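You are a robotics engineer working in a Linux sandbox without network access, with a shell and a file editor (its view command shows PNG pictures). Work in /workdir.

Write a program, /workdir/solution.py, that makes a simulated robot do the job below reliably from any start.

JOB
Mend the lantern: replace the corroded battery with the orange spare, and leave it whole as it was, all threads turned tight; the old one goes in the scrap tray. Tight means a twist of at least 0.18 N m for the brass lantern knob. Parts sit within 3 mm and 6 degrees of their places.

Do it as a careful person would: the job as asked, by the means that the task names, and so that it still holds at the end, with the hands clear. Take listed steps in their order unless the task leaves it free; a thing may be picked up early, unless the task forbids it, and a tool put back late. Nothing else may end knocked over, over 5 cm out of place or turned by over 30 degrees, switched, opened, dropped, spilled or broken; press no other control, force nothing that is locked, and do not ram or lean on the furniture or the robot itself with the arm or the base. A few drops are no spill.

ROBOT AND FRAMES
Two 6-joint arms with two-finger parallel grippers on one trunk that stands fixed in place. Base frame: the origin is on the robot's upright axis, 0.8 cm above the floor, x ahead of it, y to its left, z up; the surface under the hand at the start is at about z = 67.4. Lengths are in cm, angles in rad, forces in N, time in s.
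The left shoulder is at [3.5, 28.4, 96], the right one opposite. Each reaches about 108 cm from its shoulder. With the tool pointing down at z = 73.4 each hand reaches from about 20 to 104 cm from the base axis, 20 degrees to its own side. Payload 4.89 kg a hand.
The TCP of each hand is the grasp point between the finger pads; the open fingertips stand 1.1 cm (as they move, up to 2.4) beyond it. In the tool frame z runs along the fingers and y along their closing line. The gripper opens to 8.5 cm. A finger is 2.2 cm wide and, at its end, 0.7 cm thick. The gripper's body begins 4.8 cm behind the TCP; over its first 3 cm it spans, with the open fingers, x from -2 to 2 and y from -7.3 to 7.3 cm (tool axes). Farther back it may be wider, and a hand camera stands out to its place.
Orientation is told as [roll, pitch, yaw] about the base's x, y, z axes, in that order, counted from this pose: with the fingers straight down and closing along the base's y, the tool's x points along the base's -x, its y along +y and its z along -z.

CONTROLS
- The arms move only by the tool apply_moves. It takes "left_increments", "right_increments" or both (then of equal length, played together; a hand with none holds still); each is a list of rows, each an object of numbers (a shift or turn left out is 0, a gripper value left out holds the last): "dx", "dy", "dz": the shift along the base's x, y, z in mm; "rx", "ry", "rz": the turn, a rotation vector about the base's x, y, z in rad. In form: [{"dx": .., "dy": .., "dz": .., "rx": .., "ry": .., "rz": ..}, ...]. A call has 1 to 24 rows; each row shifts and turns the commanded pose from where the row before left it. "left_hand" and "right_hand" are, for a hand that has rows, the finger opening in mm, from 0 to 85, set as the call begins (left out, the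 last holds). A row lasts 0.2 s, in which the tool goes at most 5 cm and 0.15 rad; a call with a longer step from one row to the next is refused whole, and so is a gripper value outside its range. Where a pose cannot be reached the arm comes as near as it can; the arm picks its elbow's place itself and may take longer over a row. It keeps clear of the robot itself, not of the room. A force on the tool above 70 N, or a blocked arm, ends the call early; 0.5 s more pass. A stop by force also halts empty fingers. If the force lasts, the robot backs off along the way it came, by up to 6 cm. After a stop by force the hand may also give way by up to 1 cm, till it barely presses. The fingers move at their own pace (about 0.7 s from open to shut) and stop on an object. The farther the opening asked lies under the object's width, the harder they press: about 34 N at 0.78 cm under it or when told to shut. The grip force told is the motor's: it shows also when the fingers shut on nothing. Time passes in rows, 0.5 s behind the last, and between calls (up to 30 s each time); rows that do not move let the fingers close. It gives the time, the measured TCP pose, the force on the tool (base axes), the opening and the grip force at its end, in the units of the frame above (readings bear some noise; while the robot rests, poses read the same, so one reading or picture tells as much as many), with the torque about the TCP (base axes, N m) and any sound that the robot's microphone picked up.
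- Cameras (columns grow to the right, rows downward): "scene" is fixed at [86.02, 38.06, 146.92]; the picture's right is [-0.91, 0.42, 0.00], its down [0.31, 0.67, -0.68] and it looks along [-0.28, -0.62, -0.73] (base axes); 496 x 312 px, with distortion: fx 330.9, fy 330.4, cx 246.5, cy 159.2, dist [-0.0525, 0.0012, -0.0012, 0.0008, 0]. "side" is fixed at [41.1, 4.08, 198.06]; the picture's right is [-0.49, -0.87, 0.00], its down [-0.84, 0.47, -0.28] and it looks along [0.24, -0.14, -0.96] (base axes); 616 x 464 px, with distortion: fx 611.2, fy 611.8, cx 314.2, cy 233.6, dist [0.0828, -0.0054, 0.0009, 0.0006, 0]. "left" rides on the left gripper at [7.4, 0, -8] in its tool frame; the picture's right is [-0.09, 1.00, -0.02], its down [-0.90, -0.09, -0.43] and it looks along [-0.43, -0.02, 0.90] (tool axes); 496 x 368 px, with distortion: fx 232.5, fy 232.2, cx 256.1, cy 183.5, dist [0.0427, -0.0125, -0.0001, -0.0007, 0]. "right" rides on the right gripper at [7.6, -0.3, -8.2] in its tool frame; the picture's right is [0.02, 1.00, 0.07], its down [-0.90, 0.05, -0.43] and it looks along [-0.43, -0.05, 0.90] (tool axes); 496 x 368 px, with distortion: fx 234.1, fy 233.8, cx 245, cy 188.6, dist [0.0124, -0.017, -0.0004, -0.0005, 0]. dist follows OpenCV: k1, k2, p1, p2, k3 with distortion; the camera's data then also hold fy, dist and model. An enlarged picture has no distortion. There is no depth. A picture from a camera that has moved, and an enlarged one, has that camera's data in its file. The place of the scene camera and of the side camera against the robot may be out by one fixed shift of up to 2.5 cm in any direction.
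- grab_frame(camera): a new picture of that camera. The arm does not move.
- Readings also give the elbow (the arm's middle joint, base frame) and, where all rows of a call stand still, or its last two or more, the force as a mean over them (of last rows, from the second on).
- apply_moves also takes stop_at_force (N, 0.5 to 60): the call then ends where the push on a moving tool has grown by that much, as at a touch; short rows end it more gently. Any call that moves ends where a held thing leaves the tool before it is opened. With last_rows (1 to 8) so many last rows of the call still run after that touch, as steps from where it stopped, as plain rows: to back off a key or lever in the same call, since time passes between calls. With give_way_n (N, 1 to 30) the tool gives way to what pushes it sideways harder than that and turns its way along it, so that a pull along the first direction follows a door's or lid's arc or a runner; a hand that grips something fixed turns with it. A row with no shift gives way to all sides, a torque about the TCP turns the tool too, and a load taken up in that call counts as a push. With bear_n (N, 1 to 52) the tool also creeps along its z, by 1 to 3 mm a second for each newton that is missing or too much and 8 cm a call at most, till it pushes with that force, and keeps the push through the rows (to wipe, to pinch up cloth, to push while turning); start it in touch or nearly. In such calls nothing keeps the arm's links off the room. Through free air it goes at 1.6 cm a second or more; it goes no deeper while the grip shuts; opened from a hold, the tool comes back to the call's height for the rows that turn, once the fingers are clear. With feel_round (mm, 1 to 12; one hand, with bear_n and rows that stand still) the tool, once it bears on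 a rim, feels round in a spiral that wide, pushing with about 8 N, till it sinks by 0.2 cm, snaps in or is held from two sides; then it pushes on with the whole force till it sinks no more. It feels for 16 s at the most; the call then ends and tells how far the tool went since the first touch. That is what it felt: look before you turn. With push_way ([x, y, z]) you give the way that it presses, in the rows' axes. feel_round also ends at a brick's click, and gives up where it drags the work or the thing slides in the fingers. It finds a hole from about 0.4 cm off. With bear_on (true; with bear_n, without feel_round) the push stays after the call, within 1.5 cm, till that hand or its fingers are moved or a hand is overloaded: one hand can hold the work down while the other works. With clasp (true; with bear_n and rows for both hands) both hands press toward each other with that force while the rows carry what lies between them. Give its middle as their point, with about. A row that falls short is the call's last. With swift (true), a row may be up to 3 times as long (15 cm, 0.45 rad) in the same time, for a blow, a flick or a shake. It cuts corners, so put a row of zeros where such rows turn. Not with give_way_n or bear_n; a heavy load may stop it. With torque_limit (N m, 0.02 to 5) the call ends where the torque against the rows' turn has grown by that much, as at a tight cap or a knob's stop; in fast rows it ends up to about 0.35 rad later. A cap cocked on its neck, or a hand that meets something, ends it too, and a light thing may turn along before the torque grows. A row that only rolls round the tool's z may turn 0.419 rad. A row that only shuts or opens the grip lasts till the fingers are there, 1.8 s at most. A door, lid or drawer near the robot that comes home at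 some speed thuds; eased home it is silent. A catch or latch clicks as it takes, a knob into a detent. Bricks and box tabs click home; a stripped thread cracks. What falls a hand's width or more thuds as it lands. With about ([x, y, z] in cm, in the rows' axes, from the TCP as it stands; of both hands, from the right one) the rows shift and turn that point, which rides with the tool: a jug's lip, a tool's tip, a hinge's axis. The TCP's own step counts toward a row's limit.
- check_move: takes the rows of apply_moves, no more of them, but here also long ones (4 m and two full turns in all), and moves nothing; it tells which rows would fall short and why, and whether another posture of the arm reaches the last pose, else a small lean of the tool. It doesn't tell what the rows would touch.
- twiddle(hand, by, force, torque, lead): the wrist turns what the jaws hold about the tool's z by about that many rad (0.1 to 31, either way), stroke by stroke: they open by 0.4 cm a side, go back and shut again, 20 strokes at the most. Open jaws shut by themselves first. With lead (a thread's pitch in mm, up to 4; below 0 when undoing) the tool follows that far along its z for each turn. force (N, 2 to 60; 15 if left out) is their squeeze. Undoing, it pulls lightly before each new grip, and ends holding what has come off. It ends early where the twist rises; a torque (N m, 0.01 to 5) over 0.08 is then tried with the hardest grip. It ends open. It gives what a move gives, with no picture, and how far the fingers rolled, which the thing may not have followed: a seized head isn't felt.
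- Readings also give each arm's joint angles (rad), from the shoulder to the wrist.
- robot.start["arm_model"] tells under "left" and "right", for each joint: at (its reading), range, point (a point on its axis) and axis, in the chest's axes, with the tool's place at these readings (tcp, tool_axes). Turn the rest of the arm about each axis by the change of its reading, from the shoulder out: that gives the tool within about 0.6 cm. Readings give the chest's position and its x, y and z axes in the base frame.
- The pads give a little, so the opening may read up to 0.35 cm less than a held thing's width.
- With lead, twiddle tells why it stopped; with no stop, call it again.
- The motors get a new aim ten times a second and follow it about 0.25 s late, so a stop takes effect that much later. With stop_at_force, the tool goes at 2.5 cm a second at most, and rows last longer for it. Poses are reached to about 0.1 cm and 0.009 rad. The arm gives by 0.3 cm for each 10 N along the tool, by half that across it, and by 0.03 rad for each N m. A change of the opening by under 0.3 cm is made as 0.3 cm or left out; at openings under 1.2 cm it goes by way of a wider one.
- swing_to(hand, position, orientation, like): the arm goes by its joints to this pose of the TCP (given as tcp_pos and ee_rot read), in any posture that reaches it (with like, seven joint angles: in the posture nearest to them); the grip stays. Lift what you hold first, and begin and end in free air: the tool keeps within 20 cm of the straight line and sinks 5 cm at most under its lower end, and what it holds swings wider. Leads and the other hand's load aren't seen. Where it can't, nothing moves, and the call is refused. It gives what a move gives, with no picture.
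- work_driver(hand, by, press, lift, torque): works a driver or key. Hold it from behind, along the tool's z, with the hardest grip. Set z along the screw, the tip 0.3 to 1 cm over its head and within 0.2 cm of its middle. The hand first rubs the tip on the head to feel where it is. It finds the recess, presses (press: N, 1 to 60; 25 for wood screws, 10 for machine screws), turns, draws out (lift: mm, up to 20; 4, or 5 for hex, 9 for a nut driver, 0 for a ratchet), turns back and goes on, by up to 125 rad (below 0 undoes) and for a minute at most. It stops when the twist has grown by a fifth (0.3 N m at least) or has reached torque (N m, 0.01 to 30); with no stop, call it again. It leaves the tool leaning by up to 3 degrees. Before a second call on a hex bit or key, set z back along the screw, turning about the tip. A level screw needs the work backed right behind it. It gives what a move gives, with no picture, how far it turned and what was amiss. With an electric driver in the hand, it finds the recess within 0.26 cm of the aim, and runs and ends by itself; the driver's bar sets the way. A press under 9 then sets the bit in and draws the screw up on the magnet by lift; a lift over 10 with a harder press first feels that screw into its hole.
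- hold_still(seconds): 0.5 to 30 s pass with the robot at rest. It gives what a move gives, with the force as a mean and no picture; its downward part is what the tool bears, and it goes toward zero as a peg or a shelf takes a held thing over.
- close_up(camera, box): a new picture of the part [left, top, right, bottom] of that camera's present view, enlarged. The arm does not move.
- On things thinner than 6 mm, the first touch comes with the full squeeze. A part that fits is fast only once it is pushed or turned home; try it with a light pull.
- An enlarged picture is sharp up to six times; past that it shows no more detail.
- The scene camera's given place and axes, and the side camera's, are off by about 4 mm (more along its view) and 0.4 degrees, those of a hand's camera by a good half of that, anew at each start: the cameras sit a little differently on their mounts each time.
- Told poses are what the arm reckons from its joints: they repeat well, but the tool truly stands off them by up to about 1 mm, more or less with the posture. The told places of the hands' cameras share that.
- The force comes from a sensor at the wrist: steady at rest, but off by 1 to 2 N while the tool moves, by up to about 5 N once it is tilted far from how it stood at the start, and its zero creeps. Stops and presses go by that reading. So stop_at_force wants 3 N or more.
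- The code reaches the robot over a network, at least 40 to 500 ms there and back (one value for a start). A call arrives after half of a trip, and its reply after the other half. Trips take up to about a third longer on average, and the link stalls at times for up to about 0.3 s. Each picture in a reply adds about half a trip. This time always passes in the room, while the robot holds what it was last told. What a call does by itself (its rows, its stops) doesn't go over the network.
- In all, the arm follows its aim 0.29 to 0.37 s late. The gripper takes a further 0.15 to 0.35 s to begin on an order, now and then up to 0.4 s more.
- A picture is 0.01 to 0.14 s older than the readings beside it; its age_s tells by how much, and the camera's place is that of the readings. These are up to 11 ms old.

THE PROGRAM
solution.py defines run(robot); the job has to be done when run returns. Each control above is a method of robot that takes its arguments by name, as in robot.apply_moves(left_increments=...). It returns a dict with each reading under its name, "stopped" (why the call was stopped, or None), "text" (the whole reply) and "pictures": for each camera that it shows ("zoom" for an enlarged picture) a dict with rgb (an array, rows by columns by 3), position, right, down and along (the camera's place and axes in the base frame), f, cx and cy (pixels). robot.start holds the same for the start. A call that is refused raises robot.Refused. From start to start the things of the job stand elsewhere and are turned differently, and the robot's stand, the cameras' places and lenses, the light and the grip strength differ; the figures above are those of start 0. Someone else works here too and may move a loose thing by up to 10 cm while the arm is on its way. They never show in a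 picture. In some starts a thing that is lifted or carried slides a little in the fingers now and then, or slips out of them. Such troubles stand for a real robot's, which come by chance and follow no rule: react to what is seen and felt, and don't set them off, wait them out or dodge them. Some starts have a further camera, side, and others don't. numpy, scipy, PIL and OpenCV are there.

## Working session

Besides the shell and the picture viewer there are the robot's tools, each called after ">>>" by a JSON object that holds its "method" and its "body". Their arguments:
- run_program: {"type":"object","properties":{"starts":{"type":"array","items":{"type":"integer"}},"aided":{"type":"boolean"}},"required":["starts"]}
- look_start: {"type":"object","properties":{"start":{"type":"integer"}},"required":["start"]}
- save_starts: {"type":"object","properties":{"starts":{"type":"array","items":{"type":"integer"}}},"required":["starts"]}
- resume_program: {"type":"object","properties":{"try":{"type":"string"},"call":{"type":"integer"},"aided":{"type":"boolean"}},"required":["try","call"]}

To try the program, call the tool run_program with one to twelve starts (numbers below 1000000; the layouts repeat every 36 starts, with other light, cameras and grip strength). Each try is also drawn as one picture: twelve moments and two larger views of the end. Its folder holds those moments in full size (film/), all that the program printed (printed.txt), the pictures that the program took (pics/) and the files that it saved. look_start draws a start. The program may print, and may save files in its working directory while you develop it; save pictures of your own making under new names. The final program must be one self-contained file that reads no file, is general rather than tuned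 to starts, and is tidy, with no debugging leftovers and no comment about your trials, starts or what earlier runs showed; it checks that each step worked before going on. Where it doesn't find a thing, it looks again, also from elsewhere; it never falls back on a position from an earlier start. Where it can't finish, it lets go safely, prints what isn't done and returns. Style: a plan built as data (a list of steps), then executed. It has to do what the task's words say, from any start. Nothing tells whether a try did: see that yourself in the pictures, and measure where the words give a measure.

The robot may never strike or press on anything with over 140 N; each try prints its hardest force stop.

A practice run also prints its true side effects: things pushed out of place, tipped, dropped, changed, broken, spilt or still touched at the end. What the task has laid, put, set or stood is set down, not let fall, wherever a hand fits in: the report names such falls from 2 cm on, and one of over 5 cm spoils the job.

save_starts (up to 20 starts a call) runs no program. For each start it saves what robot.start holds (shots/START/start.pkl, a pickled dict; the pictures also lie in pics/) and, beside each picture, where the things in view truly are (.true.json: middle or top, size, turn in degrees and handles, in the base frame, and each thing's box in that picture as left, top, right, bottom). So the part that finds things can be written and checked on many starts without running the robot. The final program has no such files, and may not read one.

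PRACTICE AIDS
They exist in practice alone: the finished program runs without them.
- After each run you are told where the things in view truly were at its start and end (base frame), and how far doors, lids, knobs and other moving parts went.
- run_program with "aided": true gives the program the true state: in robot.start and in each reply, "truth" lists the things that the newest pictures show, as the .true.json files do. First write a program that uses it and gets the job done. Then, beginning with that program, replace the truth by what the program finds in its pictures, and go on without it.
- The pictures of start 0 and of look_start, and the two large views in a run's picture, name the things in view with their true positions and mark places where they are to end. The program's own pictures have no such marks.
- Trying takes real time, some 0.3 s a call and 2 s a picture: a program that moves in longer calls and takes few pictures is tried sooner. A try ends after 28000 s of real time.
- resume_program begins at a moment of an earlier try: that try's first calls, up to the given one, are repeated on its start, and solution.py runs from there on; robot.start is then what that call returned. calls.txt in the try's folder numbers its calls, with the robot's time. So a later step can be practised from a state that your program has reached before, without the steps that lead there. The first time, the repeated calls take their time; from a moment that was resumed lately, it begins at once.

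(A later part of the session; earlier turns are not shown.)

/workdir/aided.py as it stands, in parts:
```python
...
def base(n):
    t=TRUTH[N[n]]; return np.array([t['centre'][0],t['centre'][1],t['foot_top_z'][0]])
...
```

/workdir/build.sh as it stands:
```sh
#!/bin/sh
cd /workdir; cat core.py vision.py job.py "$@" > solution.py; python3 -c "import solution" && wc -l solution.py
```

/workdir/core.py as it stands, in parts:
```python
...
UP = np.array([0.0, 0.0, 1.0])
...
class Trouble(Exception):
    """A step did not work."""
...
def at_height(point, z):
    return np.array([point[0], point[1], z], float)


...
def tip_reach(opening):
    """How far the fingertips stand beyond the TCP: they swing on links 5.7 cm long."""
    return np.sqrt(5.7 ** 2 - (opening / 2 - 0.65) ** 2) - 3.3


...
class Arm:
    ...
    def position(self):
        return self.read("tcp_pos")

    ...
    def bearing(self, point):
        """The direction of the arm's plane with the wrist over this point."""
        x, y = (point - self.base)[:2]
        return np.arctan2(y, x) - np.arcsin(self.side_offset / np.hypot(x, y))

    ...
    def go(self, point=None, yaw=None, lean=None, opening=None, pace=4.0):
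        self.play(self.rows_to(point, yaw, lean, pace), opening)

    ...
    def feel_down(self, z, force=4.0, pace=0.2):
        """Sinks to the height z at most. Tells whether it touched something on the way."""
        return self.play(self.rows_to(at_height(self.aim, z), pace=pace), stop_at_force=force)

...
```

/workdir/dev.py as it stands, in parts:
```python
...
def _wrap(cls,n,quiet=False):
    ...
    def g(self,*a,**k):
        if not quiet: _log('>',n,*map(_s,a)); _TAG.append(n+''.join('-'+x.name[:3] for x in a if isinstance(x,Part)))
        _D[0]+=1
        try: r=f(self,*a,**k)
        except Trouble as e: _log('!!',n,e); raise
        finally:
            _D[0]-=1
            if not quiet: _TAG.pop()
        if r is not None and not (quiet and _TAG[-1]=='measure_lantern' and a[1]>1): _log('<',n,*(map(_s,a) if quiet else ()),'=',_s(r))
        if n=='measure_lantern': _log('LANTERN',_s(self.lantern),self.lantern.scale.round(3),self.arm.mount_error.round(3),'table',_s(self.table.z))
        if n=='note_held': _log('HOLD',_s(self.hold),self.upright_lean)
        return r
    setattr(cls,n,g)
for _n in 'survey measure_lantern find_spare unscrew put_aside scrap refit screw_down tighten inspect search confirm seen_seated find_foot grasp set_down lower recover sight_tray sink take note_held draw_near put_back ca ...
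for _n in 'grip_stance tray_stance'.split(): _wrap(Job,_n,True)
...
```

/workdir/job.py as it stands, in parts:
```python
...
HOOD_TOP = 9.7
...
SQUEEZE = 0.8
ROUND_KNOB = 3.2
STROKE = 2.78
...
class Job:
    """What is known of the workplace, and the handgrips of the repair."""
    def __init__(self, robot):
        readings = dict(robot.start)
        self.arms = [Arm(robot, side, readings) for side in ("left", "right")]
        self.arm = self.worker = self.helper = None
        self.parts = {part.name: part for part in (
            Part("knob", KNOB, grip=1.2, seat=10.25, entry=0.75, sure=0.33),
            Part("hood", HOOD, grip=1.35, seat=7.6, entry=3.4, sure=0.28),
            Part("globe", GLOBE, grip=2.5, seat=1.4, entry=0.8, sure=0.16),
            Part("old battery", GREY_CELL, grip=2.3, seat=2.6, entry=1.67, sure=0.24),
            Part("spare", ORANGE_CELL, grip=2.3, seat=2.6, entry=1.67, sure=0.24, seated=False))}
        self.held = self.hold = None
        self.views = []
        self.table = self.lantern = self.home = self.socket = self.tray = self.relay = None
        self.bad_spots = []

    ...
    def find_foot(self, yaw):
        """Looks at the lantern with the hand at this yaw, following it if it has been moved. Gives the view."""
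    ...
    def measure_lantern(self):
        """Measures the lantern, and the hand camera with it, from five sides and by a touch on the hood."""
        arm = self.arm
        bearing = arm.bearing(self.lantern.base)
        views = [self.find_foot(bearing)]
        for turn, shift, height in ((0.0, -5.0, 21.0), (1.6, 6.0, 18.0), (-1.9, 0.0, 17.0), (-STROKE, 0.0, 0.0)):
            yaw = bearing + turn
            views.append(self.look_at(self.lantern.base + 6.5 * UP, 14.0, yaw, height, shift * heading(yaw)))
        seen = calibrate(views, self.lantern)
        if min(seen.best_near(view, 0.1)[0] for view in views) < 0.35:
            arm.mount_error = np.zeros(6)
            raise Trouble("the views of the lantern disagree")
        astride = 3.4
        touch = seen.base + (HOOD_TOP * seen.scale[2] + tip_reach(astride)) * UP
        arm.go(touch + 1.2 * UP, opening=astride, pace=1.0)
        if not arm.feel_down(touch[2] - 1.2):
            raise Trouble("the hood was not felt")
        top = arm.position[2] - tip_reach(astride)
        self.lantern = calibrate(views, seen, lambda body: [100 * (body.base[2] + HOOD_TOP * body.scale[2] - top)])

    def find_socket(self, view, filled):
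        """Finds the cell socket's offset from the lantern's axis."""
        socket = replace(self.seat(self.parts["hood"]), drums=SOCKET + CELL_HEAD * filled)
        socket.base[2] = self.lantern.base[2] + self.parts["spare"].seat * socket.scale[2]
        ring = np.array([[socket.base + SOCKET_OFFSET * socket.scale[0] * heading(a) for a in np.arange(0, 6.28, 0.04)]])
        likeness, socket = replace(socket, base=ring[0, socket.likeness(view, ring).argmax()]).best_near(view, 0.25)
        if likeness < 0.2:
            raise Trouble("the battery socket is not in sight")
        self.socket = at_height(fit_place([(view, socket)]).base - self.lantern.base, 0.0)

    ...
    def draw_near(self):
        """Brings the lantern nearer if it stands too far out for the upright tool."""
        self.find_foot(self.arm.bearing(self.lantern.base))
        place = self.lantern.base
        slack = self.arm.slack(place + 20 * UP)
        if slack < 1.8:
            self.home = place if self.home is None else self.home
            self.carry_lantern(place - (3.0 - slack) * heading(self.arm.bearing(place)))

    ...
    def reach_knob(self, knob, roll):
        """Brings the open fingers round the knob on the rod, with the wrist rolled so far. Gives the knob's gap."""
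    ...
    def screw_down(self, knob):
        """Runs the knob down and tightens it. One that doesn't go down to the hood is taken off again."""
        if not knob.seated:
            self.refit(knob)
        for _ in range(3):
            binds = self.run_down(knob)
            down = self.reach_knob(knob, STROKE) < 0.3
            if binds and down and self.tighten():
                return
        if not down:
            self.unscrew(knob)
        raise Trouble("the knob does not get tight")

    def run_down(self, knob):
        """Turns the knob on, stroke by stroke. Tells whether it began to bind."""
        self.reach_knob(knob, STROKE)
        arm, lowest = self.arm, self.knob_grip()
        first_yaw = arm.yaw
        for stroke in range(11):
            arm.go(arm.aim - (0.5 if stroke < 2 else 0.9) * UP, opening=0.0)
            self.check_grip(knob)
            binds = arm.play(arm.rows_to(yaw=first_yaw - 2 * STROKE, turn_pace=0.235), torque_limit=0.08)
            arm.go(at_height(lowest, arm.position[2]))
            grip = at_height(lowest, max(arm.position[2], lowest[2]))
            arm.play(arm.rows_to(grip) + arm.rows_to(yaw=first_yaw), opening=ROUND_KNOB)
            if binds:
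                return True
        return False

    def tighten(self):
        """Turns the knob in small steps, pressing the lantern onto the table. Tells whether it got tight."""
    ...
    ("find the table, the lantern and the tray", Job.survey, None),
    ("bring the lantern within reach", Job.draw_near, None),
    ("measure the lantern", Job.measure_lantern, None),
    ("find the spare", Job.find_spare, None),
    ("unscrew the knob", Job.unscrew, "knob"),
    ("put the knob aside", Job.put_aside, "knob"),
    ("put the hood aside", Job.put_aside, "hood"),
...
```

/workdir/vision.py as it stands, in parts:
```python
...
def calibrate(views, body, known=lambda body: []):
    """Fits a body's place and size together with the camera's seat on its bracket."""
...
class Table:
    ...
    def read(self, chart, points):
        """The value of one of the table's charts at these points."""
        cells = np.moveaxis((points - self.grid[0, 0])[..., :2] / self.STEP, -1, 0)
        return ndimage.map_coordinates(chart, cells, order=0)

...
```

```bash
cd /workdir && cat > ed.py <<'EOF'
class F:
    def __init__(s,n): s.n=n; s.s=open(n).read()
    def sub(s,a,b):
        assert s.s.count(a)==1,(s.s.count(a),a)
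        s.s=s.s.replace(a,b)
    def block(s,start,end,new):
        assert s.s.count(start)==1,(s.s.count(start),start)
        i=s.s.index(start); j=s.s.index(end,i); s.s=s.s[:i]+new+s.s[j:]
    def save(s): open(s.n,'w').write(s.s)
EOF
python3 - <<'EOF'
from ed import F
f=F('job.py')
f.sub('''from five sides and by a touch on the hood."""''','''from five sides."""''')
f.block('''        astride = 3.4
''','    def find_socket','''        self.lantern, self.portrait = replace(seen), (views, seen)

    def feel_lantern(self):
        """Touches the hood on both sides of the knob, and corrects the measures by the height felt."""
        arm, lantern = self.arm, self.lantern
        self.find_foot(arm.bearing(lantern.base) - STROKE)
        touch = lantern.base + (HOOD_TOP * lantern.scale[2] + tip_reach(ROUND_KNOB)) * UP
        arm.go(touch + 2.2 * UP, opening=ROUND_KNOB, pace=1.0)
        if not arm.feel_down(touch[2] - 0.8) or arm.position[2] > touch[2] + 0.7:
            raise Trouble("the hood was not felt where it was seen")
        top = arm.position[2] - tip_reach(ROUND_KNOB)
        felt = calibrate(*self.portrait, lambda body: [100 * (body.base[2] + HOOD_TOP * body.scale[2] - top)])
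        self.lantern = replace(felt, base=at_height(lantern.base, felt.base[2]))

''')
f.sub("self.table = self.lantern = self.home =","self.table = self.lantern = self.portrait = self.home =")
f.sub("ROUND_KNOB = 3.2","ROUND_KNOB = 3.3")
f.sub('''    ("bring the lantern within reach", Job.draw_near, None),
    ("measure the lantern", Job.measure_lantern, None),
''','''    ("measure the lantern", Job.measure_lantern, None),
    ("bring the lantern within reach", Job.draw_near, None),
    ("feel the lantern's height", Job.feel_lantern, None),
''')
f.sub('''        self.find_foot(self.arm.bearing(self.lantern.base))
        place = self.lantern.base
''','''        place = self.lantern.base
''')
f.sub('''            binds = self.run_down(knob)
            down = self.reach_knob(knob, STROKE) < 0.3
            if binds and down and self.tighten():''','''            self.run_down(knob)
            down = self.reach_knob(knob, STROKE) < 0.3
            if down and self.tighten():''')
f.sub('"""Turns the knob on, stroke by stroke. Tells whether it began to bind."""','"""Turns the knob on, stroke by stroke, till it begins to bind."""')
f.sub('''            if binds:
                return True
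        return False
''','''            if binds:
                return
''')
f.save()
d=F('dev.py'); d.sub("draw_near put_back","feel_lantern draw_near put_back"); d.sub("if n=='measure_lantern':","if n in('measure_lantern','feel_lantern'):"); d.sub("_TAG[-1]=='measure_lantern'","_TAG[-1].endswith('_lantern')"); d.save()
EOF
./build.sh dev.py
```

```text
1346 solution.py
```

>>> {"method": "run_program", "body": {"starts": [0,2,3,4,6,7,8,9,14,15,16,19], "aided": true}}

```text
start 0: the program ran to its end; ended at 459 s after 197 calls; force stops 0; side effects: none; picture: runs/014_start0/film.png
truly, at the start (base frame, cm): cast lantern foot middle [84.7, -14.9, 72.9], turned -37.0 degrees; clear lantern globe middle [84.7, -14.9, 72.2], turned -37.0 degrees; solar lantern hood middle [84.7, -14.9, 76.1], turned -37.0 degrees; orange spare middle [79.1, 9.1, 71.0], turned 138.0 degrees; brass lantern knob middle [84.7, -14.9, 78.1], turned 175.0 degrees; corroded battery middle [83.7, -14.2, 72.5], turned -37.0 degrees; scrap top [80.3, -36.1, 67.8], turned -107.0 degrees; spare cell holder middle [80.9, 8.6, 68.7], turned -120.0 degrees; scrap tray middle [80.3, -36.1, 68.5], turned -107.0 degrees
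truly, at the end (base frame, cm): cast lantern foot middle [84.8, -14.8, 72.9], turned -35.0 degrees; clear lantern globe middle [84.9, -14.8, 72.2], turned -27.0 degrees; solar lantern hood middle [85.0, -4.0, 70.0], turned -157.0 degrees; orange spare middle [83.9, -14.1, 72.5], turned 77.0 degrees; brass lantern knob middle [86.8, -25.2, 68.3], turned 85.0 degrees; corroded battery middle [80.9, -36.3, 68.4], turned 61.0 degrees; scrap top [80.3, -36.1, 67.8], turned -107.0 degrees
truly, parts that move: tachometer button slides from 0 (shut) to 2 (open) mm: -0 at the start, -0 to -0 on the way, -0 at the end; tester jaw slides from 9 (shut) to 0 (open) mm: 0 at the start, 0 to 0 on the way, 0 at the end; light meter power button slides from 0 (shut) to 2 (open) mm: -0 at the start, -0 to -0 on the way, -0 at the end; flashlight button slides from 0 (shut) to 2 (open) mm: -0 at the start, -0 to -0 on the way, -0 at the end; copper pickup ring turns from -20 (shut) to 20 (open) degrees: -1.8 at the start, -1.8 to -1.8 on the way, -1.8 at the end
Trouble: the fingers missed the hood
Trouble: the hood cannot be got at
Trouble: the hood cannot be got at
Trouble: the hood cannot be got at
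Not done: put the hood back; set the knob on the rod; screw the knob tight; stand the lantern where it was; look the work over; take the hands away.

start 2: the program ran to its end; ended at 724 s after 270 calls; force stops 0; side effects: none; picture: runs/014_start2/film.png
truly, at the start (base frame, cm): cast lantern foot middle [81.4, 5.7, 75.9], turned -87.0 degrees; clear lantern globe middle [81.4, 5.7, 75.2], turned -87.0 degrees; solar lantern hood middle [81.4, 5.7, 78.9], turned -87.0 degrees; orange spare middle [87.8, 23.3, 74.1], turned -80.0 degrees; brass lantern knob middle [81.4, 5.7, 80.8], turned -87.0 degrees; corroded battery middle [81.4, 7.0, 75.5], turned -87.0 degrees; scrap top [88.9, -26.4, 71.1], turned -97.0 degrees; scrap tray middle [88.9, -26.4, 71.8], turned -97.0 degrees; battery tester middle [103.5, -32.5, 72.0], turned -81.0 degrees; tester jaw middle [105.3, -34.9, 72.9], slid to 0.0 (shut 0.8, open 0.0)
truly, at the end (base frame, cm): cast lantern foot middle [82.0, 6.0, 75.9], turned -134.0 degrees; clear lantern globe middle [77.0, -11.0, 73.9], turned -146.0 degrees; solar lantern hood middle [79.2, 16.9, 71.7], turned -150.0 degrees; orange spare middle [87.8, 23.3, 74.1], turned -80.0 degrees; brass lantern knob middle [87.5, 14.5, 71.6], turned 162.0 degrees; scrap top [88.9, -26.4, 71.1], turned -97.0 degrees
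truly, parts that move: tester jaw slides from 8 (shut) to 0 (open) mm: 0 at the start, 0 to 0 on the way, 0 at the end; light meter power button slides from 0 (shut) to 2 (open) mm: -0 at the start, -0 to -0 on the way, -0 at the end; tachometer button slides from 0 (shut) to 2 (open) mm: -0 at the start, -0 to -0 on the way, -0 at the end; copper pickup ring turns from -20 (shut) to 20 (open) degrees: 0.7 at the start, 0.7 to 0.7 on the way, 0.7 at the end; flashlight button slides from 0 (shut) to 2 (open) mm: -0 at the start, -0 to -0 on the way, -0 at the end; pickup leads turns from -4 (shut) to 30 (open) degrees: 0.8 at the start, 0.8 to 0.8 on the way, 0.8 at the end
Trouble: the left arm fell short of its aim
Trouble: the left arm fell short of its aim
Trouble: the old battery is not to be found
Trouble: the old battery is not to be found
Trouble: the old battery is not to be found
Not done: lay the old battery in the scrap tray; put the spare in; put the globe back; put the hood back; set the knob on the rod; screw the knob tight; stand the lantern where it was; look the work over; take the hands away.

start 3: the program ran to its end; ended at 368 s after 186 calls; force stops 3, the hardest at 232 N; side effects: none; picture: runs/014_start3/film.png
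truly, at the start (base frame, cm): cast lantern foot middle [79.9, 34.5, 72.9], turned -77.0 degrees; clear lantern globe middle [79.9, 34.5, 72.3], turned -77.0 degrees; solar lantern hood middle [79.9, 34.5, 75.8], turned -77.0 degrees; orange spare middle [78.5, 49.1, 71.2], turned -29.0 degrees; brass lantern knob middle [79.9, 34.5, 77.7], turned -77.0 degrees; corroded battery middle [79.6, 35.7, 72.5], turned -77.0 degrees; scrap top [91.6, 6.6, 68.2], turned -68.0 degrees; scrap tray middle [91.6, 6.6, 68.9], turned -68.0 degrees; spare cell holder middle [76.7, 51.5, 69.0], turned -95.0 degrees
truly, at the end (base frame, cm): cast lantern foot middle [79.9, 34.5, 72.9], turned -76.0 degrees; clear lantern globe middle [79.9, 34.4, 72.3], turned -76.0 degrees; solar lantern hood middle [98.6, 48.1, 68.8], turned -73.0 degrees; orange spare middle [79.6, 35.7, 72.5], turned -121.0 degrees; brass lantern knob middle [88.2, 25.0, 68.7], turned -177.0 degrees; corroded battery middle [91.5, 6.7, 68.9], turned 54.0 degrees; scrap top [91.6, 6.6, 68.2], turned -68.0 degrees; spare cell holder middle [76.7, 51.5, 69.0], turned -95.0 degrees
truly, parts that move: copper pickup ring turns from -20 (shut) to 20 (open) degrees: -0 at the start, -0 to -0 on the way, -0 at the end; tachometer button slides from 0 (shut) to 2 (open) mm: -0 at the start, -0 to -0 on the way, -0 at the end; toy robot body turns from -16 (shut) to 16 (open) degrees: 0 at the start, 0 to 0 on the way, 0 at the end; tester jaw slides from 8 (shut) to 0 (open) mm: 0 at the start, 0 to 0 on the way, 0 at the end
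Trouble: the fingers missed the hood
Trouble: stopped in row 4 (left hand): the force on the tool passed its limit at 178 N (the readings are from after the stop); the commanded pose is now the measured one
Trouble: stopped in row 4 (left hand): the force on the tool passed its limit at 162 N (the readings are from after the stop); the commanded pose is now the measured one
Trouble: stopped in row 4 (left hand): the force on the tool passed its limit at 232 N (the readings are from after the stop); the commanded pose is now the measured one
Not done: put the hood back; set the knob on the rod; screw the knob tight; stand the lantern where it was; look the work over; take the hands away.

start 4: the program ran to its end; ended at 529 s after 246 calls; force stops 0; side effects: none; picture: runs/014_start4/film.png
truly, at the start (base frame, cm): cast lantern foot middle [92.3, 20.8, 69.0], turned -15.0 degrees; clear lantern globe middle [92.3, 20.8, 68.3], turned -15.0 degrees; solar lantern hood middle [92.3, 20.8, 71.8], turned -15.0 degrees; orange spare middle [90.0, 37.9, 67.2], turned 27.0 degrees; brass lantern knob middle [92.3, 20.8, 73.8], turned 91.0 degrees; corroded battery middle [91.1, 21.2, 68.6], turned -15.0 degrees; scrap top [95.0, 2.0, 64.3], turned -77.0 degrees; spare cell holder middle [88.0, 40.9, 65.1], turned -87.0 degrees
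truly, at the end (base frame, cm): cast lantern foot middle [92.6, 20.8, 69.0], turned -10.0 degrees; clear lantern globe middle [92.6, 20.9, 68.3], turned -11.0 degrees; solar lantern hood middle [92.6, 20.9, 71.8], turned -11.0 degrees; orange spare middle [91.4, 21.1, 68.6], turned 10.0 degrees; brass lantern knob middle [92.6, 20.8, 73.7], turned 136.0 degrees; corroded battery middle [95.4, 1.6, 64.9], turned 50.0 degrees; scrap top [95.0, 2.0, 64.3], turned -77.0 degrees
truly, parts that move: tachometer button slides from 0 (shut) to 2 (open) mm: -0 at the start, -0 to -0 on the way, -0 at the end; copper pickup ring turns from -20 (shut) to 20 (open) degrees: -0 at the start, -0 to -0 on the way, -0 at the end; tester jaw slides from 9 (shut) to 0 (open) mm: 0 at the start, 0 to 0 on the way, 0 at the end
The lantern is mended.

start 6: the program ran to its end; ended at 631 s after 253 calls; force stops 0; side effects: none; picture: runs/014_start6/film.png
truly, at the start (base frame, cm): cast lantern foot middle [81.0, 6.0, 71.1], turned -133.0 degrees; clear lantern globe middle [81.0, 6.0, 70.4], turned -133.0 degrees; solar lantern hood middle [81.0, 6.0, 73.9], turned -133.0 degrees; orange spare middle [78.5, 19.0, 69.4], turned 32.0 degrees; brass lantern knob middle [81.0, 6.0, 75.9], turned 64.0 degrees; corroded battery middle [81.8, 6.9, 70.7], turned -133.0 degrees; scrap top [79.7, -23.8, 66.5], turned -99.0 degrees; spare cell holder middle [80.1, 19.3, 67.3], turned -106.0 degrees; scrap tray middle [79.7, -23.8, 67.2], turned -99.0 degrees; light meter middle [97.4, 29.2, 67.7], turned -119.0 degrees
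truly, at the end (base frame, cm): cast lantern foot middle [81.2, 5.8, 71.1], turned -131.0 degrees; clear lantern globe middle [81.3, 5.7, 70.4], turned -132.0 degrees; solar lantern hood middle [81.3, 5.7, 73.9], turned -132.0 degrees; orange spare middle [82.1, 6.7, 70.7], turned -93.0 degrees; brass lantern knob middle [81.2, 5.8, 75.7], turned -31.0 degrees; corroded battery middle [79.9, -24.2, 67.1], turned 33.0 degrees; scrap top [79.7, -23.8, 66.5], turned -99.0 degrees
truly, parts that move: light meter power button slides from 0 (shut) to 2 (open) mm: -0 at the start, -0 to -0 on the way, -0 at the end; copper pickup ring turns from -20 (shut) to 20 (open) degrees: -1.1 at the start, -1.1 to -1.1 on the way, -1.1 at the end; toy robot body turns from -16 (shut) to 16 (open) degrees: -0 at the start, -0 to -0 on the way, -0 at the end; flashlight button slides from 0 (shut) to 2 (open) mm: -0 at the start, -0 to -0 on the way, -0 at the end; tachometer button slides from 0 (shut) to 2 (open) mm: -0 at the start, -0 to -0 on the way, -0 at the end; tester jaw slides from 8 (shut) to 0 (open) mm: 0 at the start, 0 to 0 on the way, 0 at the end
The lantern is mended.

start 7: the program ran to its end; ended at 396 s after 164 calls; force stops 0; side effects: none; picture: runs/014_start7/film.png
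truly, at the start (base frame, cm): cast lantern foot middle [83.0, -8.9, 72.1], turned -63.0 degrees; clear lantern globe middle [83.0, -8.9, 71.5], turned -63.0 degrees; solar lantern hood middle [83.0, -8.9, 75.0], turned -63.0 degrees; orange spare middle [86.3, 13.8, 70.4], turned 77.0 degrees; brass lantern knob middle [83.0, -8.9, 76.9], turned -41.0 degrees; corroded battery middle [82.5, -7.8, 71.8], turned -63.0 degrees; scrap top [82.5, -36.3, 67.6], turned -69.0 degrees; scrap tray middle [82.5, -36.3, 68.3], turned -69.0 degrees; spare cell holder middle [86.8, 15.4, 68.3], turned -108.0 degrees; battery middle [88.9, -52.0, 68.2], turned 1.0 degrees; battery middle [88.6, -54.3, 68.2], turned 1.0 degrees
truly, at the end (base frame, cm): cast lantern foot middle [83.1, -9.0, 72.1], turned -63.0 degrees; clear lantern globe middle [76.3, -25.2, 70.3], turned -74.0 degrees; solar lantern hood middle [74.0, -14.7, 68.2], turned -65.0 degrees; orange spare middle [77.4, -1.0, 67.9], turned 111.0 degrees; brass lantern knob middle [83.0, 1.7, 68.0], turned -68.0 degrees; corroded battery middle [81.9, -35.6, 68.2], turned -135.0 degrees; scrap top [82.5, -36.3, 67.6], turned -69.0 degrees
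truly, parts that move: copper pickup ring turns from -20 (shut) to 20 (open) degrees: 0.6 at the start, 0.6 to 0.6 on the way, 0.6 at the end; tachometer button slides from 0 (shut) to 2 (open) mm: -0 at the start, -0 to -0 on the way, -0 at the end; light meter power button slides from 0 (shut) to 2 (open) mm: -0 at the start, -0 to -0 on the way, -0 at the end; flashlight button slides from 0 (shut) to 2 (open) mm: -0 at the start, -0 to -0 on the way, -0 at the end; tester jaw slides from 9 (shut) to 0 (open) mm: 0 at the start, 0 to 0 on the way, 0 at the end
Trouble: stopped in row 12 (right hand): the held thing left the tool; the commanded pose is now the measured one
Trouble: the spare cannot be got at
Trouble: the spare cannot be got at
Trouble: the spare cannot be got at
Not done: put the spare in; put the globe back; put the hood back; set the knob on the rod; screw the knob tight; stand the lantern where it was; look the work over; take the hands away.

start 8: the program ran to its end; ended at 475 s after 229 calls; force stops 0; side effects: none; picture: runs/014_start8/film.png
truly, at the start (base frame, cm): cast lantern foot middle [86.2, 6.5, 73.3], turned -85.0 degrees; clear lantern globe middle [86.2, 6.5, 72.6], turned -85.0 degrees; solar lantern hood middle [86.2, 6.5, 76.3], turned -85.0 degrees; orange spare middle [82.0, 30.7, 71.4], turned 147.0 degrees; brass lantern knob middle [86.2, 6.5, 78.3], turned -85.0 degrees; corroded battery middle [86.1, 7.7, 72.8], turned -85.0 degrees; scrap top [88.2, -9.0, 68.3], turned -94.0 degrees; scrap tray middle [88.2, -9.0, 69.0], turned -94.0 degrees
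truly, at the end (base frame, cm): cast lantern foot middle [86.4, 6.5, 73.3], turned -80.0 degrees; clear lantern globe middle [86.5, 6.5, 72.5], turned -79.0 degrees; solar lantern hood middle [86.5, 6.6, 76.3], turned -80.0 degrees; orange spare middle [86.2, 7.7, 72.8], turned 67.0 degrees; brass lantern knob middle [86.4, 6.5, 78.3], turned -92.0 degrees; corroded battery middle [88.4, -9.1, 68.9], turned -137.0 degrees; scrap top [88.2, -9.0, 68.3], turned -94.0 degrees
truly, parts that move: tachometer button slides from 0 (shut) to 2 (open) mm: -0 at the start, -0 to -0 on the way, -0 at the end; pickup leads turns from -4 (shut) to 30 (open) degrees: -1.3 at the start, -1.3 to -1.3 on the way, -1.3 at the end; copper pickup ring turns from -20 (shut) to 20 (open) degrees: -2.8 at the start, -2.8 to -2.8 on the way, -2.8 at the end; light meter power button slides from 0 (shut) to 2 (open) mm: -0 at the start, -0 to -0 on the way, -0 at the end; flashlight button slides from 0 (shut) to 2 (open) mm: -0 at the start, -0 to -0 on the way, -0 at the end; tester jaw slides from 8 (shut) to 0 (open) mm: 0 at the start, 0 to 0 on the way, 0 at the end
The lantern is mended.

start 9: the program ran to its end; ended at 785 s after 307 calls; force stops 0; side effects: none; picture: runs/014_start9/film.png
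truly, at the start (base frame, cm): cast lantern foot middle [85.9, -2.2, 78.0], turned -98.0 degrees; clear lantern globe middle [85.9, -2.2, 77.2], turned -98.0 degrees; solar lantern hood middle [85.9, -2.2, 81.1], turned -98.0 degrees; orange spare middle [93.8, 11.1, 76.1], turned 165.0 degrees; brass lantern knob middle [85.9, -2.2, 83.2], turned -61.0 degrees; corroded battery middle [86.1, -1.0, 77.5], turned -98.0 degrees; scrap top [86.6, -30.6, 72.9], turned -101.0 degrees
truly, at the end (base frame, cm): cast lantern foot middle [83.8, -2.9, 78.0], turned -96.0 degrees; clear lantern globe middle [78.5, -21.2, 75.9], turned -108.0 degrees; solar lantern hood middle [78.5, -12.4, 73.6], turned -101.0 degrees; orange spare middle [93.8, 11.1, 76.1], turned 165.0 degrees; brass lantern knob middle [91.3, -18.4, 73.5], turned -121.0 degrees; corroded battery middle [79.6, 6.7, 73.2], turned 37.0 degrees; scrap top [86.6, -30.6, 72.9], turned -101.0 degrees
truly, parts that move: tachometer button slides from 0 (shut) to 2 (open) mm: -0 at the start, -0 to -0 on the way, -0 at the end; copper pickup ring turns from -20 (shut) to 20 (open) degrees: 0.1 at the start, 0.1 to 0.1 on the way, 0.1 at the end; pickup leads turns from -4 (shut) to 30 (open) degrees: 0.2 at the start, 0.2 to 0.2 on the way, 0.2 at the end; tester jaw slides from 8 (shut) to 0 (open) mm: 0 at the start, 0 to 0 on the way, 0 at the end; light meter power button slides from 0 (shut) to 2 (open) mm: -0 at the start, -0 to -0 on the way, -0 at the end
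Trouble: the tray's floor was not reached
Trouble: the old battery is not to be found
Trouble: the old battery is not to be found
Trouble: the old battery is not to be found
Not done: lay the old battery in the scrap tray; put the spare in; put the globe back; put the hood back; set the knob on the rod; screw the knob tight; stand the lantern where it was; look the work over; take the hands away.

start 14: the program ran to its end; ended at 990 s after 512 calls; force stops 0; side effects: none; picture: runs/014_start14/film.png
truly, at the start (base frame, cm): cast lantern foot middle [92.4, -17.9, 75.0], turned -86.0 degrees; clear lantern globe middle [92.4, -17.9, 74.2], turned -86.0 degrees; solar lantern hood middle [92.4, -17.9, 78.0], turned -86.0 degrees; orange spare middle [97.7, 11.0, 73.1], turned -43.0 degrees; brass lantern knob middle [92.4, -17.9, 79.9], turned -86.0 degrees; scrap top [86.7, -35.3, 70.0], turned -95.0 degrees; scrap tray middle [86.7, -35.3, 70.8], turned -95.0 degrees
truly, at the end (base frame, cm): cast lantern foot middle [90.2, -18.4, 75.0], turned -75.0 degrees; clear lantern globe middle [90.2, -18.4, 74.2], turned -76.0 degrees; solar lantern hood middle [90.2, -18.4, 78.0], turned -76.0 degrees; orange spare middle [89.9, -17.1, 74.5], turned -145.0 degrees; brass lantern knob middle [90.2, -18.4, 79.9], turned 151.0 degrees; corroded battery middle [87.1, -35.4, 70.7], turned -118.0 degrees; scrap top [86.7, -35.3, 70.0], turned -95.0 degrees
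truly, parts that move: tachometer button slides from 0 (shut) to 2 (open) mm: -0 at the start, -0 to -0 on the way, -0 at the end; pickup leads turns from -4 (shut) to 30 (open) degrees: -0.7 at the start, -0.7 to -0.7 on the way, -0.7 at the end; copper pickup ring turns from -20 (shut) to 20 (open) degrees: -1.3 at the start, -1.3 to -1.3 on the way, -1.3 at the end; light meter power button slides from 0 (shut) to 2 (open) mm: -0 at the start, -0 to -0 on the way, -0 at the end; flashlight button slides from 0 (shut) to 2 (open) mm: -0 at the start, -0 to -0 on the way, -0 at the end; tester jaw slides from 9 (shut) to 0 (open) mm: 0 at the start, 0 to 0 on the way, 0 at the end
Trouble: the knob does not get tight
Trouble: the knob does not get tight
Trouble: the knob does not get tight
Trouble: the knob does not get tight
Not done: screw the knob tight; stand the lantern where it was; look the work over; take the hands away.

start 15: the program ran to its end; ended at 780 s after 417 calls; force stops 0; side effects: none; picture: runs/014_start15/film.png
truly, at the start (base frame, cm): cast lantern foot middle [80.2, 7.4, 75.8], turned -74.0 degrees; clear lantern globe middle [80.2, 7.4, 75.1], turned -74.0 degrees; solar lantern hood middle [80.2, 7.4, 78.7], turned -74.0 degrees; orange spare middle [84.2, 21.2, 74.0], turned -43.0 degrees; brass lantern knob middle [80.2, 7.4, 80.6], turned -74.0 degrees; corroded battery middle [79.8, 8.5, 75.4], turned -74.0 degrees; scrap top [95.1, -20.8, 71.0], turned -106.0 degrees; spare cell holder middle [85.8, 24.0, 71.9], turned -76.0 degrees; light meter power button middle [95.4, 40.4, 72.9], slid to -0.0 (shut 0.0, open 0.2)
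truly, at the end (base frame, cm): cast lantern foot middle [80.4, 7.4, 75.8], turned -84.0 degrees; clear lantern globe middle [80.4, 7.5, 75.1], turned -82.0 degrees; solar lantern hood middle [80.4, 7.5, 78.7], turned -74.0 degrees; orange spare middle [80.3, 8.6, 75.4], turned -123.0 degrees; brass lantern knob middle [80.4, 7.4, 80.6], turned 173.0 degrees; corroded battery middle [95.3, -20.8, 71.7], turned 72.0 degrees; scrap top [95.1, -20.8, 71.0], turned -106.0 degrees
truly, parts that move: light meter power button slides from 0 (shut) to 2 (open) mm: -0 at the start, -0 to -0 on the way, -0 at the end; tachometer button slides from 0 (shut) to 2 (open) mm: -0 at the start, -0 to -0 on the way, -0 at the end; copper pickup ring turns from -20 (shut) to 20 (open) degrees: -0 at the start, -0 to -0 on the way, -0 at the end; tester jaw slides from 8 (shut) to 0 (open) mm: 0 at the start, 0 to 0 on the way, 0 at the end
Trouble: the knob does not get tight
Trouble: the knob does not get tight
The lantern is mended.

start 16: the program ran to its end; ended at 710 s after 331 calls; force stops 0; side effects: none; picture: runs/014_start16/film.png
truly, at the start (base frame, cm): cast lantern foot middle [86.5, -9.1, 74.0], turned -117.0 degrees; clear lantern globe middle [86.5, -9.1, 73.3], turned -117.0 degrees; solar lantern hood middle [86.5, -9.1, 76.9], turned -117.0 degrees; orange spare middle [93.1, 10.6, 72.3], turned -93.0 degrees; brass lantern knob middle [86.5, -9.1, 78.8], turned 120.0 degrees; corroded battery middle [87.0, -8.0, 73.6], turned -117.0 degrees; scrap top [88.1, -40.3, 69.4], turned -97.0 degrees
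truly, at the end (base frame, cm): cast lantern foot middle [86.6, -9.0, 74.0], turned -118.0 degrees; clear lantern globe middle [86.6, -9.1, 73.3], turned -118.0 degrees; solar lantern hood middle [86.6, -9.1, 76.9], turned -118.0 degrees; orange spare middle [87.2, -8.0, 73.6], turned 83.0 degrees; brass lantern knob middle [86.6, -9.0, 78.7], turned 4.0 degrees; corroded battery middle [88.2, -40.0, 70.0], turned -122.0 degrees; scrap top [88.1, -40.3, 69.4], turned -97.0 degrees
truly, parts that move: light meter power button slides from 0 (shut) to 2 (open) mm: -0 at the start, -0 to -0 on the way, -0 at the end; tachometer button slides from 0 (shut) to 2 (open) mm: -0 at the start, -0 to -0 on the way, -0 at the end; copper pickup ring turns from -20 (shut) to 20 (open) degrees: -0.5 at the start, -0.5 to -0.5 on the way, -0.5 at the end; tester jaw slides from 9 (shut) to 0 (open) mm: 0 at the start, 0 to 0 on the way, 0 at the end
Trouble: the knob does not get tight
The lantern is mended.

start 19: the program ran to its end; ended at 712 s after 345 calls; force stops 0; side effects: none; picture: runs/014_start19/film.png
truly, at the start (base frame, cm): cast lantern foot middle [89.3, 17.5, 68.8], turned -135.0 degrees; clear lantern globe middle [89.3, 17.5, 68.1], turned -135.0 degrees; solar lantern hood middle [89.3, 17.5, 71.6], turned -135.0 degrees; orange spare middle [78.9, 40.8, 67.1], turned -105.0 degrees; brass lantern knob middle [89.3, 17.5, 73.5], turned 26.0 degrees; corroded battery middle [90.1, 18.4, 68.4], turned -135.0 degrees; scrap top [87.8, -4.6, 64.2], turned -97.0 degrees; scrap tray middle [87.8, -4.6, 64.9], turned -97.0 degrees; spare cell holder middle [78.7, 42.5, 65.0], turned -82.0 degrees
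truly, at the end (base frame, cm): cast lantern foot middle [89.4, 17.3, 68.8], turned -143.0 degrees; clear lantern globe middle [89.4, 17.3, 68.1], turned -142.0 degrees; solar lantern hood middle [89.4, 17.3, 71.6], turned -145.0 degrees; orange spare middle [90.4, 18.1, 68.4], turned 103.0 degrees; brass lantern knob middle [89.4, 17.3, 73.4], turned -41.0 degrees; corroded battery middle [88.1, -4.8, 64.9], turned 45.0 degrees; scrap top [87.8, -4.6, 64.2], turned -97.0 degrees; spare cell holder middle [78.7, 42.5, 65.0], turned -82.0 degrees
truly, parts that move: tachometer button slides from 0 (shut) to 2 (open) mm: -0 at the start, -0 to -0 on the way, -0 at the end; copper pickup ring turns from -20 (shut) to 20 (open) degrees: -0.6 at the start, -0.6 to -0.6 on the way, -0.6 at the end; tester jaw slides from 8 (shut) to 0 (open) mm: 0 at the start, 0 to 0 on the way, 0 at the end; light meter power button slides from 0 (shut) to 2 (open) mm: -0 at the start, -0 to -0 on the way, -0 at the end
Trouble: the knob does not get tight
The lantern is mended.
```

```bash
cd /workdir
lg(){ awk "/$2/{f=1} f" runs/014_start$1/log.txt | sed 's/^ *//' | cut -c1-150 | head -$3; }; lg 0 '^> refit hood' 52; echo ======; lg 3 '^> refit hood' 62; grep -A3 "^ *> lower" runs/014_start[03]/log.txt | grep lower | cut -c1-90
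```

```text
> refit hood
> take hood
< grip_stance hood = ([84.53 -4.22 70.21],0.71,0.00)
> confirm hood (B[84.53 -4.22 67.41]) 0.71
. 147 355.3 r [84.53, -4.2, 82.61] [0.0, -0.691] F [0.2, -0.1, 0.1] T -0.01 w 8.53
. 149 357.9 r [84.53, -4.2, 82.62] [-0.002, 0.707] F [0.3, 0.2, -0.2] T -0.01 w 8.53
< best_near v31 1.50 = (0.53,B[84.53 -4.22 67.41])
< best_near v32 1.50 = (0.52,B[84.53 -4.22 67.41])
< confirm = True
< grip_stance hood = ([84.53 -4.22 70.21],0.71,0.00)
> grasp hood [84.53 -4.22 70.21] 0.71 0.00
. 151 360.6 r [84.53, -4.2, 82.62] [0.0, 0.705] F [0.1, 0.2, -0.2] T -0.01 w 8.53
. 152 363.4 r [84.52, -4.22, 72.4] [0.0, 0.705] F [0.2, 0.0, 0.6] T 0.0 w 7.05
. 153 365.5 r [84.5, -4.23, 70.25] [0.0, 0.705] F [-0.5, -0.2, 0.6] T -0.02 w 7.05
. 154 367.1 r [84.49, -4.23, 70.24] [0.0, 0.705] F [0.3, -0.1, 0.4] T -0.01 w 4.43
. 155 370.2 r [84.53, -4.2, 82.63] [-0.002, 0.705] F [-0.2, -0.2, -0.3] T -0.01 w 5.83
!! grasp the fingers missed the hood
!! take the fingers missed the hood
!! refit the fingers missed the hood
> recover
. 156 371.8 r [84.54, -4.2, 82.62] [0.0, 0.705] F [-0.3, 0.1, -0.1] T -0.02 w 5.83
. 157 373.7 r [84.54, -4.2, 82.62] [0.0, 0.705] F [-0.4, 0.0, -0.4] T -0.02 w 7.24
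> refit hood
> take hood
< grip_stance hood = ([84.53 -4.22 70.21],0.71,0.00)
> confirm hood (B[84.53 -4.22 67.41]) 0.71
. 158 376.3 r [84.54, -4.2, 82.61] [-0.002, -0.689] F [-0.1, -0.3, -0.3] T -0.03 w 8.53
. 160 379.0 r [84.54, -4.19, 82.62] [-0.002, 0.712] F [0.0, -0.1, -0.4] T -0.03 w 8.53
< best_near v33 1.50 = (0.07,B[86.01 -4.   67.41])
< best_near v34 1.50 = (0.08,B[85.9  -3.62 67.41])
< confirm = False
> search hood
. 162 382.3 r [84.54, -4.27, 89.52] [0.0, 0.29] F [-0.1, -0.3, -0.4] T -0.02 w 8.53
likely (0.42,B[90.83 -5.87 69.51][ 0.  0. -1.])
> confirm hood (B[90.83 -5.87 69.51][ 0.  0. -1.],B[90.83 -5.87 70.71][ 0.  0. -1.])
. 164 389.3 r [90.08, -6.04, 82.65] [0.002, -0.447] F [-0.6, -0.3, 0.3] T -0.02 w 8.53
. 166 391.9 r [90.06, -6.05, 82.64] [0.001, 0.951] F [-0.3, -0.1, 0.3] T -0.01 w 8.53
< best_near v36 1.50 = (0.34,B[90.76 -5.87 69.51][ 0.  0. -1.])
< best_near v37 1.50 = (0.33,B[90.73 -5.73 69.51][ 0.  0. -1.])
< best_near v36 1.50 = (0.27,B[90.54 -5.77 70.71][ 0.  0. -1.])
< best_near v37 1.50 = (0.27,B[90.63 -6.03 70.71][ 0.  0. -1.])
< confirm = True
< grip_stance hood = ([90.35 -5.35 70.06],-0.83,0.50)
> grasp hood [90.35 -5.35 70.06] -0.83 0.50
. 168 396.5 r [90.36, -5.35, 82.65] [-0.497, -0.832] F [1.2, -0.4, 0.6] T -0.09 w 8.53
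. 169 399.3 r [90.31, -5.35, 72.26] [-0.499, -0.834] F [1.1, -0.4, 0.8] T -0.08 w 7.05
. 170 401.4 r [90.34, -5.35, 70.14] [-0.499, -0.834] F [0.5, 0.0, 1.2] T -0.05 w 7.05
. 171 403.9 r [90.33, -5.34, 70.15] [-0.499, -0.833] F [0.7, -0.1, 1.0] T -0.05 w 5.21
> note_held hood B[90.75 -5.79 69.51][ 0.  0. -1.]
HOLD B[-0.24  0.    0.86][0.48 0.   0.88] -2.641593
> set_down
> lower [83.84 -2.7  70.64] 1.97 -1.07
======
> refit hood
> take hood
< grip_stance hood = ([91.26 43.06 70.63],0.17,0.00)
> confirm hood (B[91.26 43.06 67.89]) 0.17
. 147 306.0 l [91.22, 43.11, 82.13] [-0.002, 1.564] F [-0.3, -0.2, -0.4] T 0.02 w 8.5
. 149 307.8 l [91.26, 43.08, 82.14] [-0.002, 0.164] F [-0.1, 0.1, 0.0] T -0.01 w 8.5
< best_near v31 1.50 = (0.48,B[91.26 43.02 67.89])
< best_near v32 1.50 = (0.51,B[91.26 43.02 67.89])
< confirm = True
< grip_stance hood = ([91.26 43.02 70.63],0.17,0.00)
> grasp hood [91.26 43.02 70.63] 0.17 0.00
. 151 309.8 l [91.2, 43.03, 82.12] [-0.002, 0.164] F [-0.1, 0.4, -0.1] T 0.0 w 8.5
. 152 312.1 l [91.21, 43.03, 72.74] [-0.002, 0.164] F [0.1, 0.1, 0.5] T 0.02 w 7.1
. 153 313.8 l [91.21, 43.01, 70.59] [-0.002, 0.164] F [0.0, -0.3, 0.3] T 0.01 w 7.1
. 154 315.4 l [91.21, 43.01, 70.6] [-0.002, 0.164] F [0.0, 0.0, 0.4] T 0.01 w 4.41
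. 155 317.9 l [91.24, 43.02, 82.11] [-0.002, 0.164] F [0.1, 0.1, -0.4] T -0.01 w 5.81
!! grasp the fingers missed the hood
!! take the fingers missed the hood
!! refit the fingers missed the hood
> recover
. 156 319.2 l [91.25, 43.02, 82.1] [-0.002, 0.164] F [-0.1, 0.1, -0.3] T -0.01 w 5.81
. 157 320.8 l [91.25, 43.02, 82.11] [-0.002, 0.164] F [-0.3, -0.1, -0.1] T -0.01 w 7.21
> refit hood
> take hood
< grip_stance hood = ([91.26 43.02 70.63],0.17,0.00)
> confirm hood (B[91.26 43.02 67.89]) 0.17
. 158 323.1 l [91.24, 43.02, 82.09] [0.0, 1.564] F [0.2, 0.2, 0.1] T 0.02 w 8.5
. 160 324.9 l [91.24, 43.03, 82.11] [-0.002, 0.166] F [0.4, 0.1, -0.4] T -0.01 w 8.5
< best_near v33 1.50 = (0.06,B[89.78 44.49 67.89])
< best_near v34 1.50 = (0.05,B[92.73 43.2  67.89])
< confirm = False
> search hood
. 162 327.3 l [91.25, 43.04, 89.62] [-0.002, 0.166] F [-0.4, -0.2, -0.3] T 0.0 w 8.5
likely (0.44,B[98.91 47.97 69.83][ 0.  0. -1.])
> confirm hood (B[98.91 47.97 69.83][ 0.  0. -1.],B[98.91 47.97 70.94][ 0.  0. -1.])
. 164 332.7 l [94.39, 45.34, 85.93] [-0.003, 0.184] F [-0.3, -0.1, 0.5] T 0.0 w 8.5 stops so far: 1, the hardest at 178 N stopped in row 4: the force 
!! confirm stopped in row 4 (left hand): the force on the tool passed its limit at 178 N (the readings are from after the stop); the commanded pose is
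!! search stopped in row 4 (left hand): the force on the tool passed its limit at 178 N (the readings are from after the stop); the commanded pose is 
!! take stopped in row 4 (left hand): the force on the tool passed its limit at 178 N (the readings are from after the stop); the commanded pose is no
!! refit stopped in row 4 (left hand): the force on the tool passed its limit at 178 N (the readings are from after the stop); the commanded pose is n
> recover
. 165 334.1 l [94.37, 45.34, 85.88] [-0.002, 0.184] F [-0.1, 0.2, 0.3] T 0.0 w 8.5 stops so far: 1, the hardest at 178 N
. 166 335.4 l [94.37, 45.34, 85.89] [-0.002, 0.184] F [-0.1, 0.0, 0.3] T 0.0 w 8.5 stops so far: 1, the hardest at 178 N
> refit hood
> take hood
< grip_stance hood = ([91.26 43.02 70.63],0.17,0.00)
> confirm hood (B[91.26 43.02 67.89]) 0.17
. 167 337.4 l [91.27, 42.99, 82.12] [0.0, 1.572] F [0.0, -0.2, 0.0] T 0.01 w 8.5 stops so far: 1, the hardest at 178 N
. 169 339.2 l [91.27, 43.0, 82.11] [-0.002, 0.169] F [0.1, 0.4, 0.6] T 0.01 w 8.5 stops so far: 1, the hardest at 178 N
< best_near v36 1.50 = (0.07,B[90.26 44.46 67.89])
< best_near v37 1.50 = (0.06,B[92.18 43.94 67.89])
< confirm = False
> search hood
. 171 341.4 l [91.29, 43.03, 89.69] [-0.002, 0.171] F [0.0, 0.2, -0.2] T 0.0 w 8.5 stops so far: 1, the hardest at 178 N
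likely (0.44,B[98.61 47.97 67.89])
> confirm hood (B[98.61 47.97 67.89],B[98.61 47.97 69.  ])
. 173 346.5 l [94.36, 45.19, 86.32] [-0.024, 0.188] F [-1.1, -1.5, 2.2] T 0.02 w 8.5 stops so far: 2, the hardest at 178 N stopped in row 4: the force
!! confirm stopped in row 4 (left hand): the force on the tool passed its limit at 162 N (the readings are from after the stop); the commanded pose is
!! search stopped in row 4 (left hand): the force on the tool passed its limit at 162 N (the readings are from after the stop); the commanded pose is 
!! take stopped in row 4 (left hand): the force on the tool passed its limit at 162 N (the readings are from after the stop); the commanded pose is no
!! refit stopped in row 4 (left hand): the force on the tool passed its limit at 162 N (the readings are from after the stop); the commanded pose is n
> recover
runs/014_start0/log.txt:  > lower [ 86.7  -25.22  70.27] -0.52 -0.00
runs/014_start0/log.txt:  > lower [84.52 -4.23 70.19] 0.71 -0.00
runs/014_start0/log.txt:  > lower [76.25 -8.75 73.86] 0.27 -0.00
runs/014_start0/log.txt: > lower [ 78.77 -35.03  71.56] 2.63 -0.85
runs/014_start0/log.txt:   > lower [83.84 -2.7  70.64] 1.97 -1.07
runs/014_start3/log.txt:  > lower [88.25 25.   70.79] -0.04 -0.00
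runs/014_start3/log.txt:  > lower [91.23 43.   70.6 ] 0.17 -0.00
runs/014_start3/log.txt:  > lower [87.48 51.24 74.  ] 0.28 -0.00
runs/014_start3/log.txt: > lower [90.23  7.92 71.92] 2.48 -0.85
```

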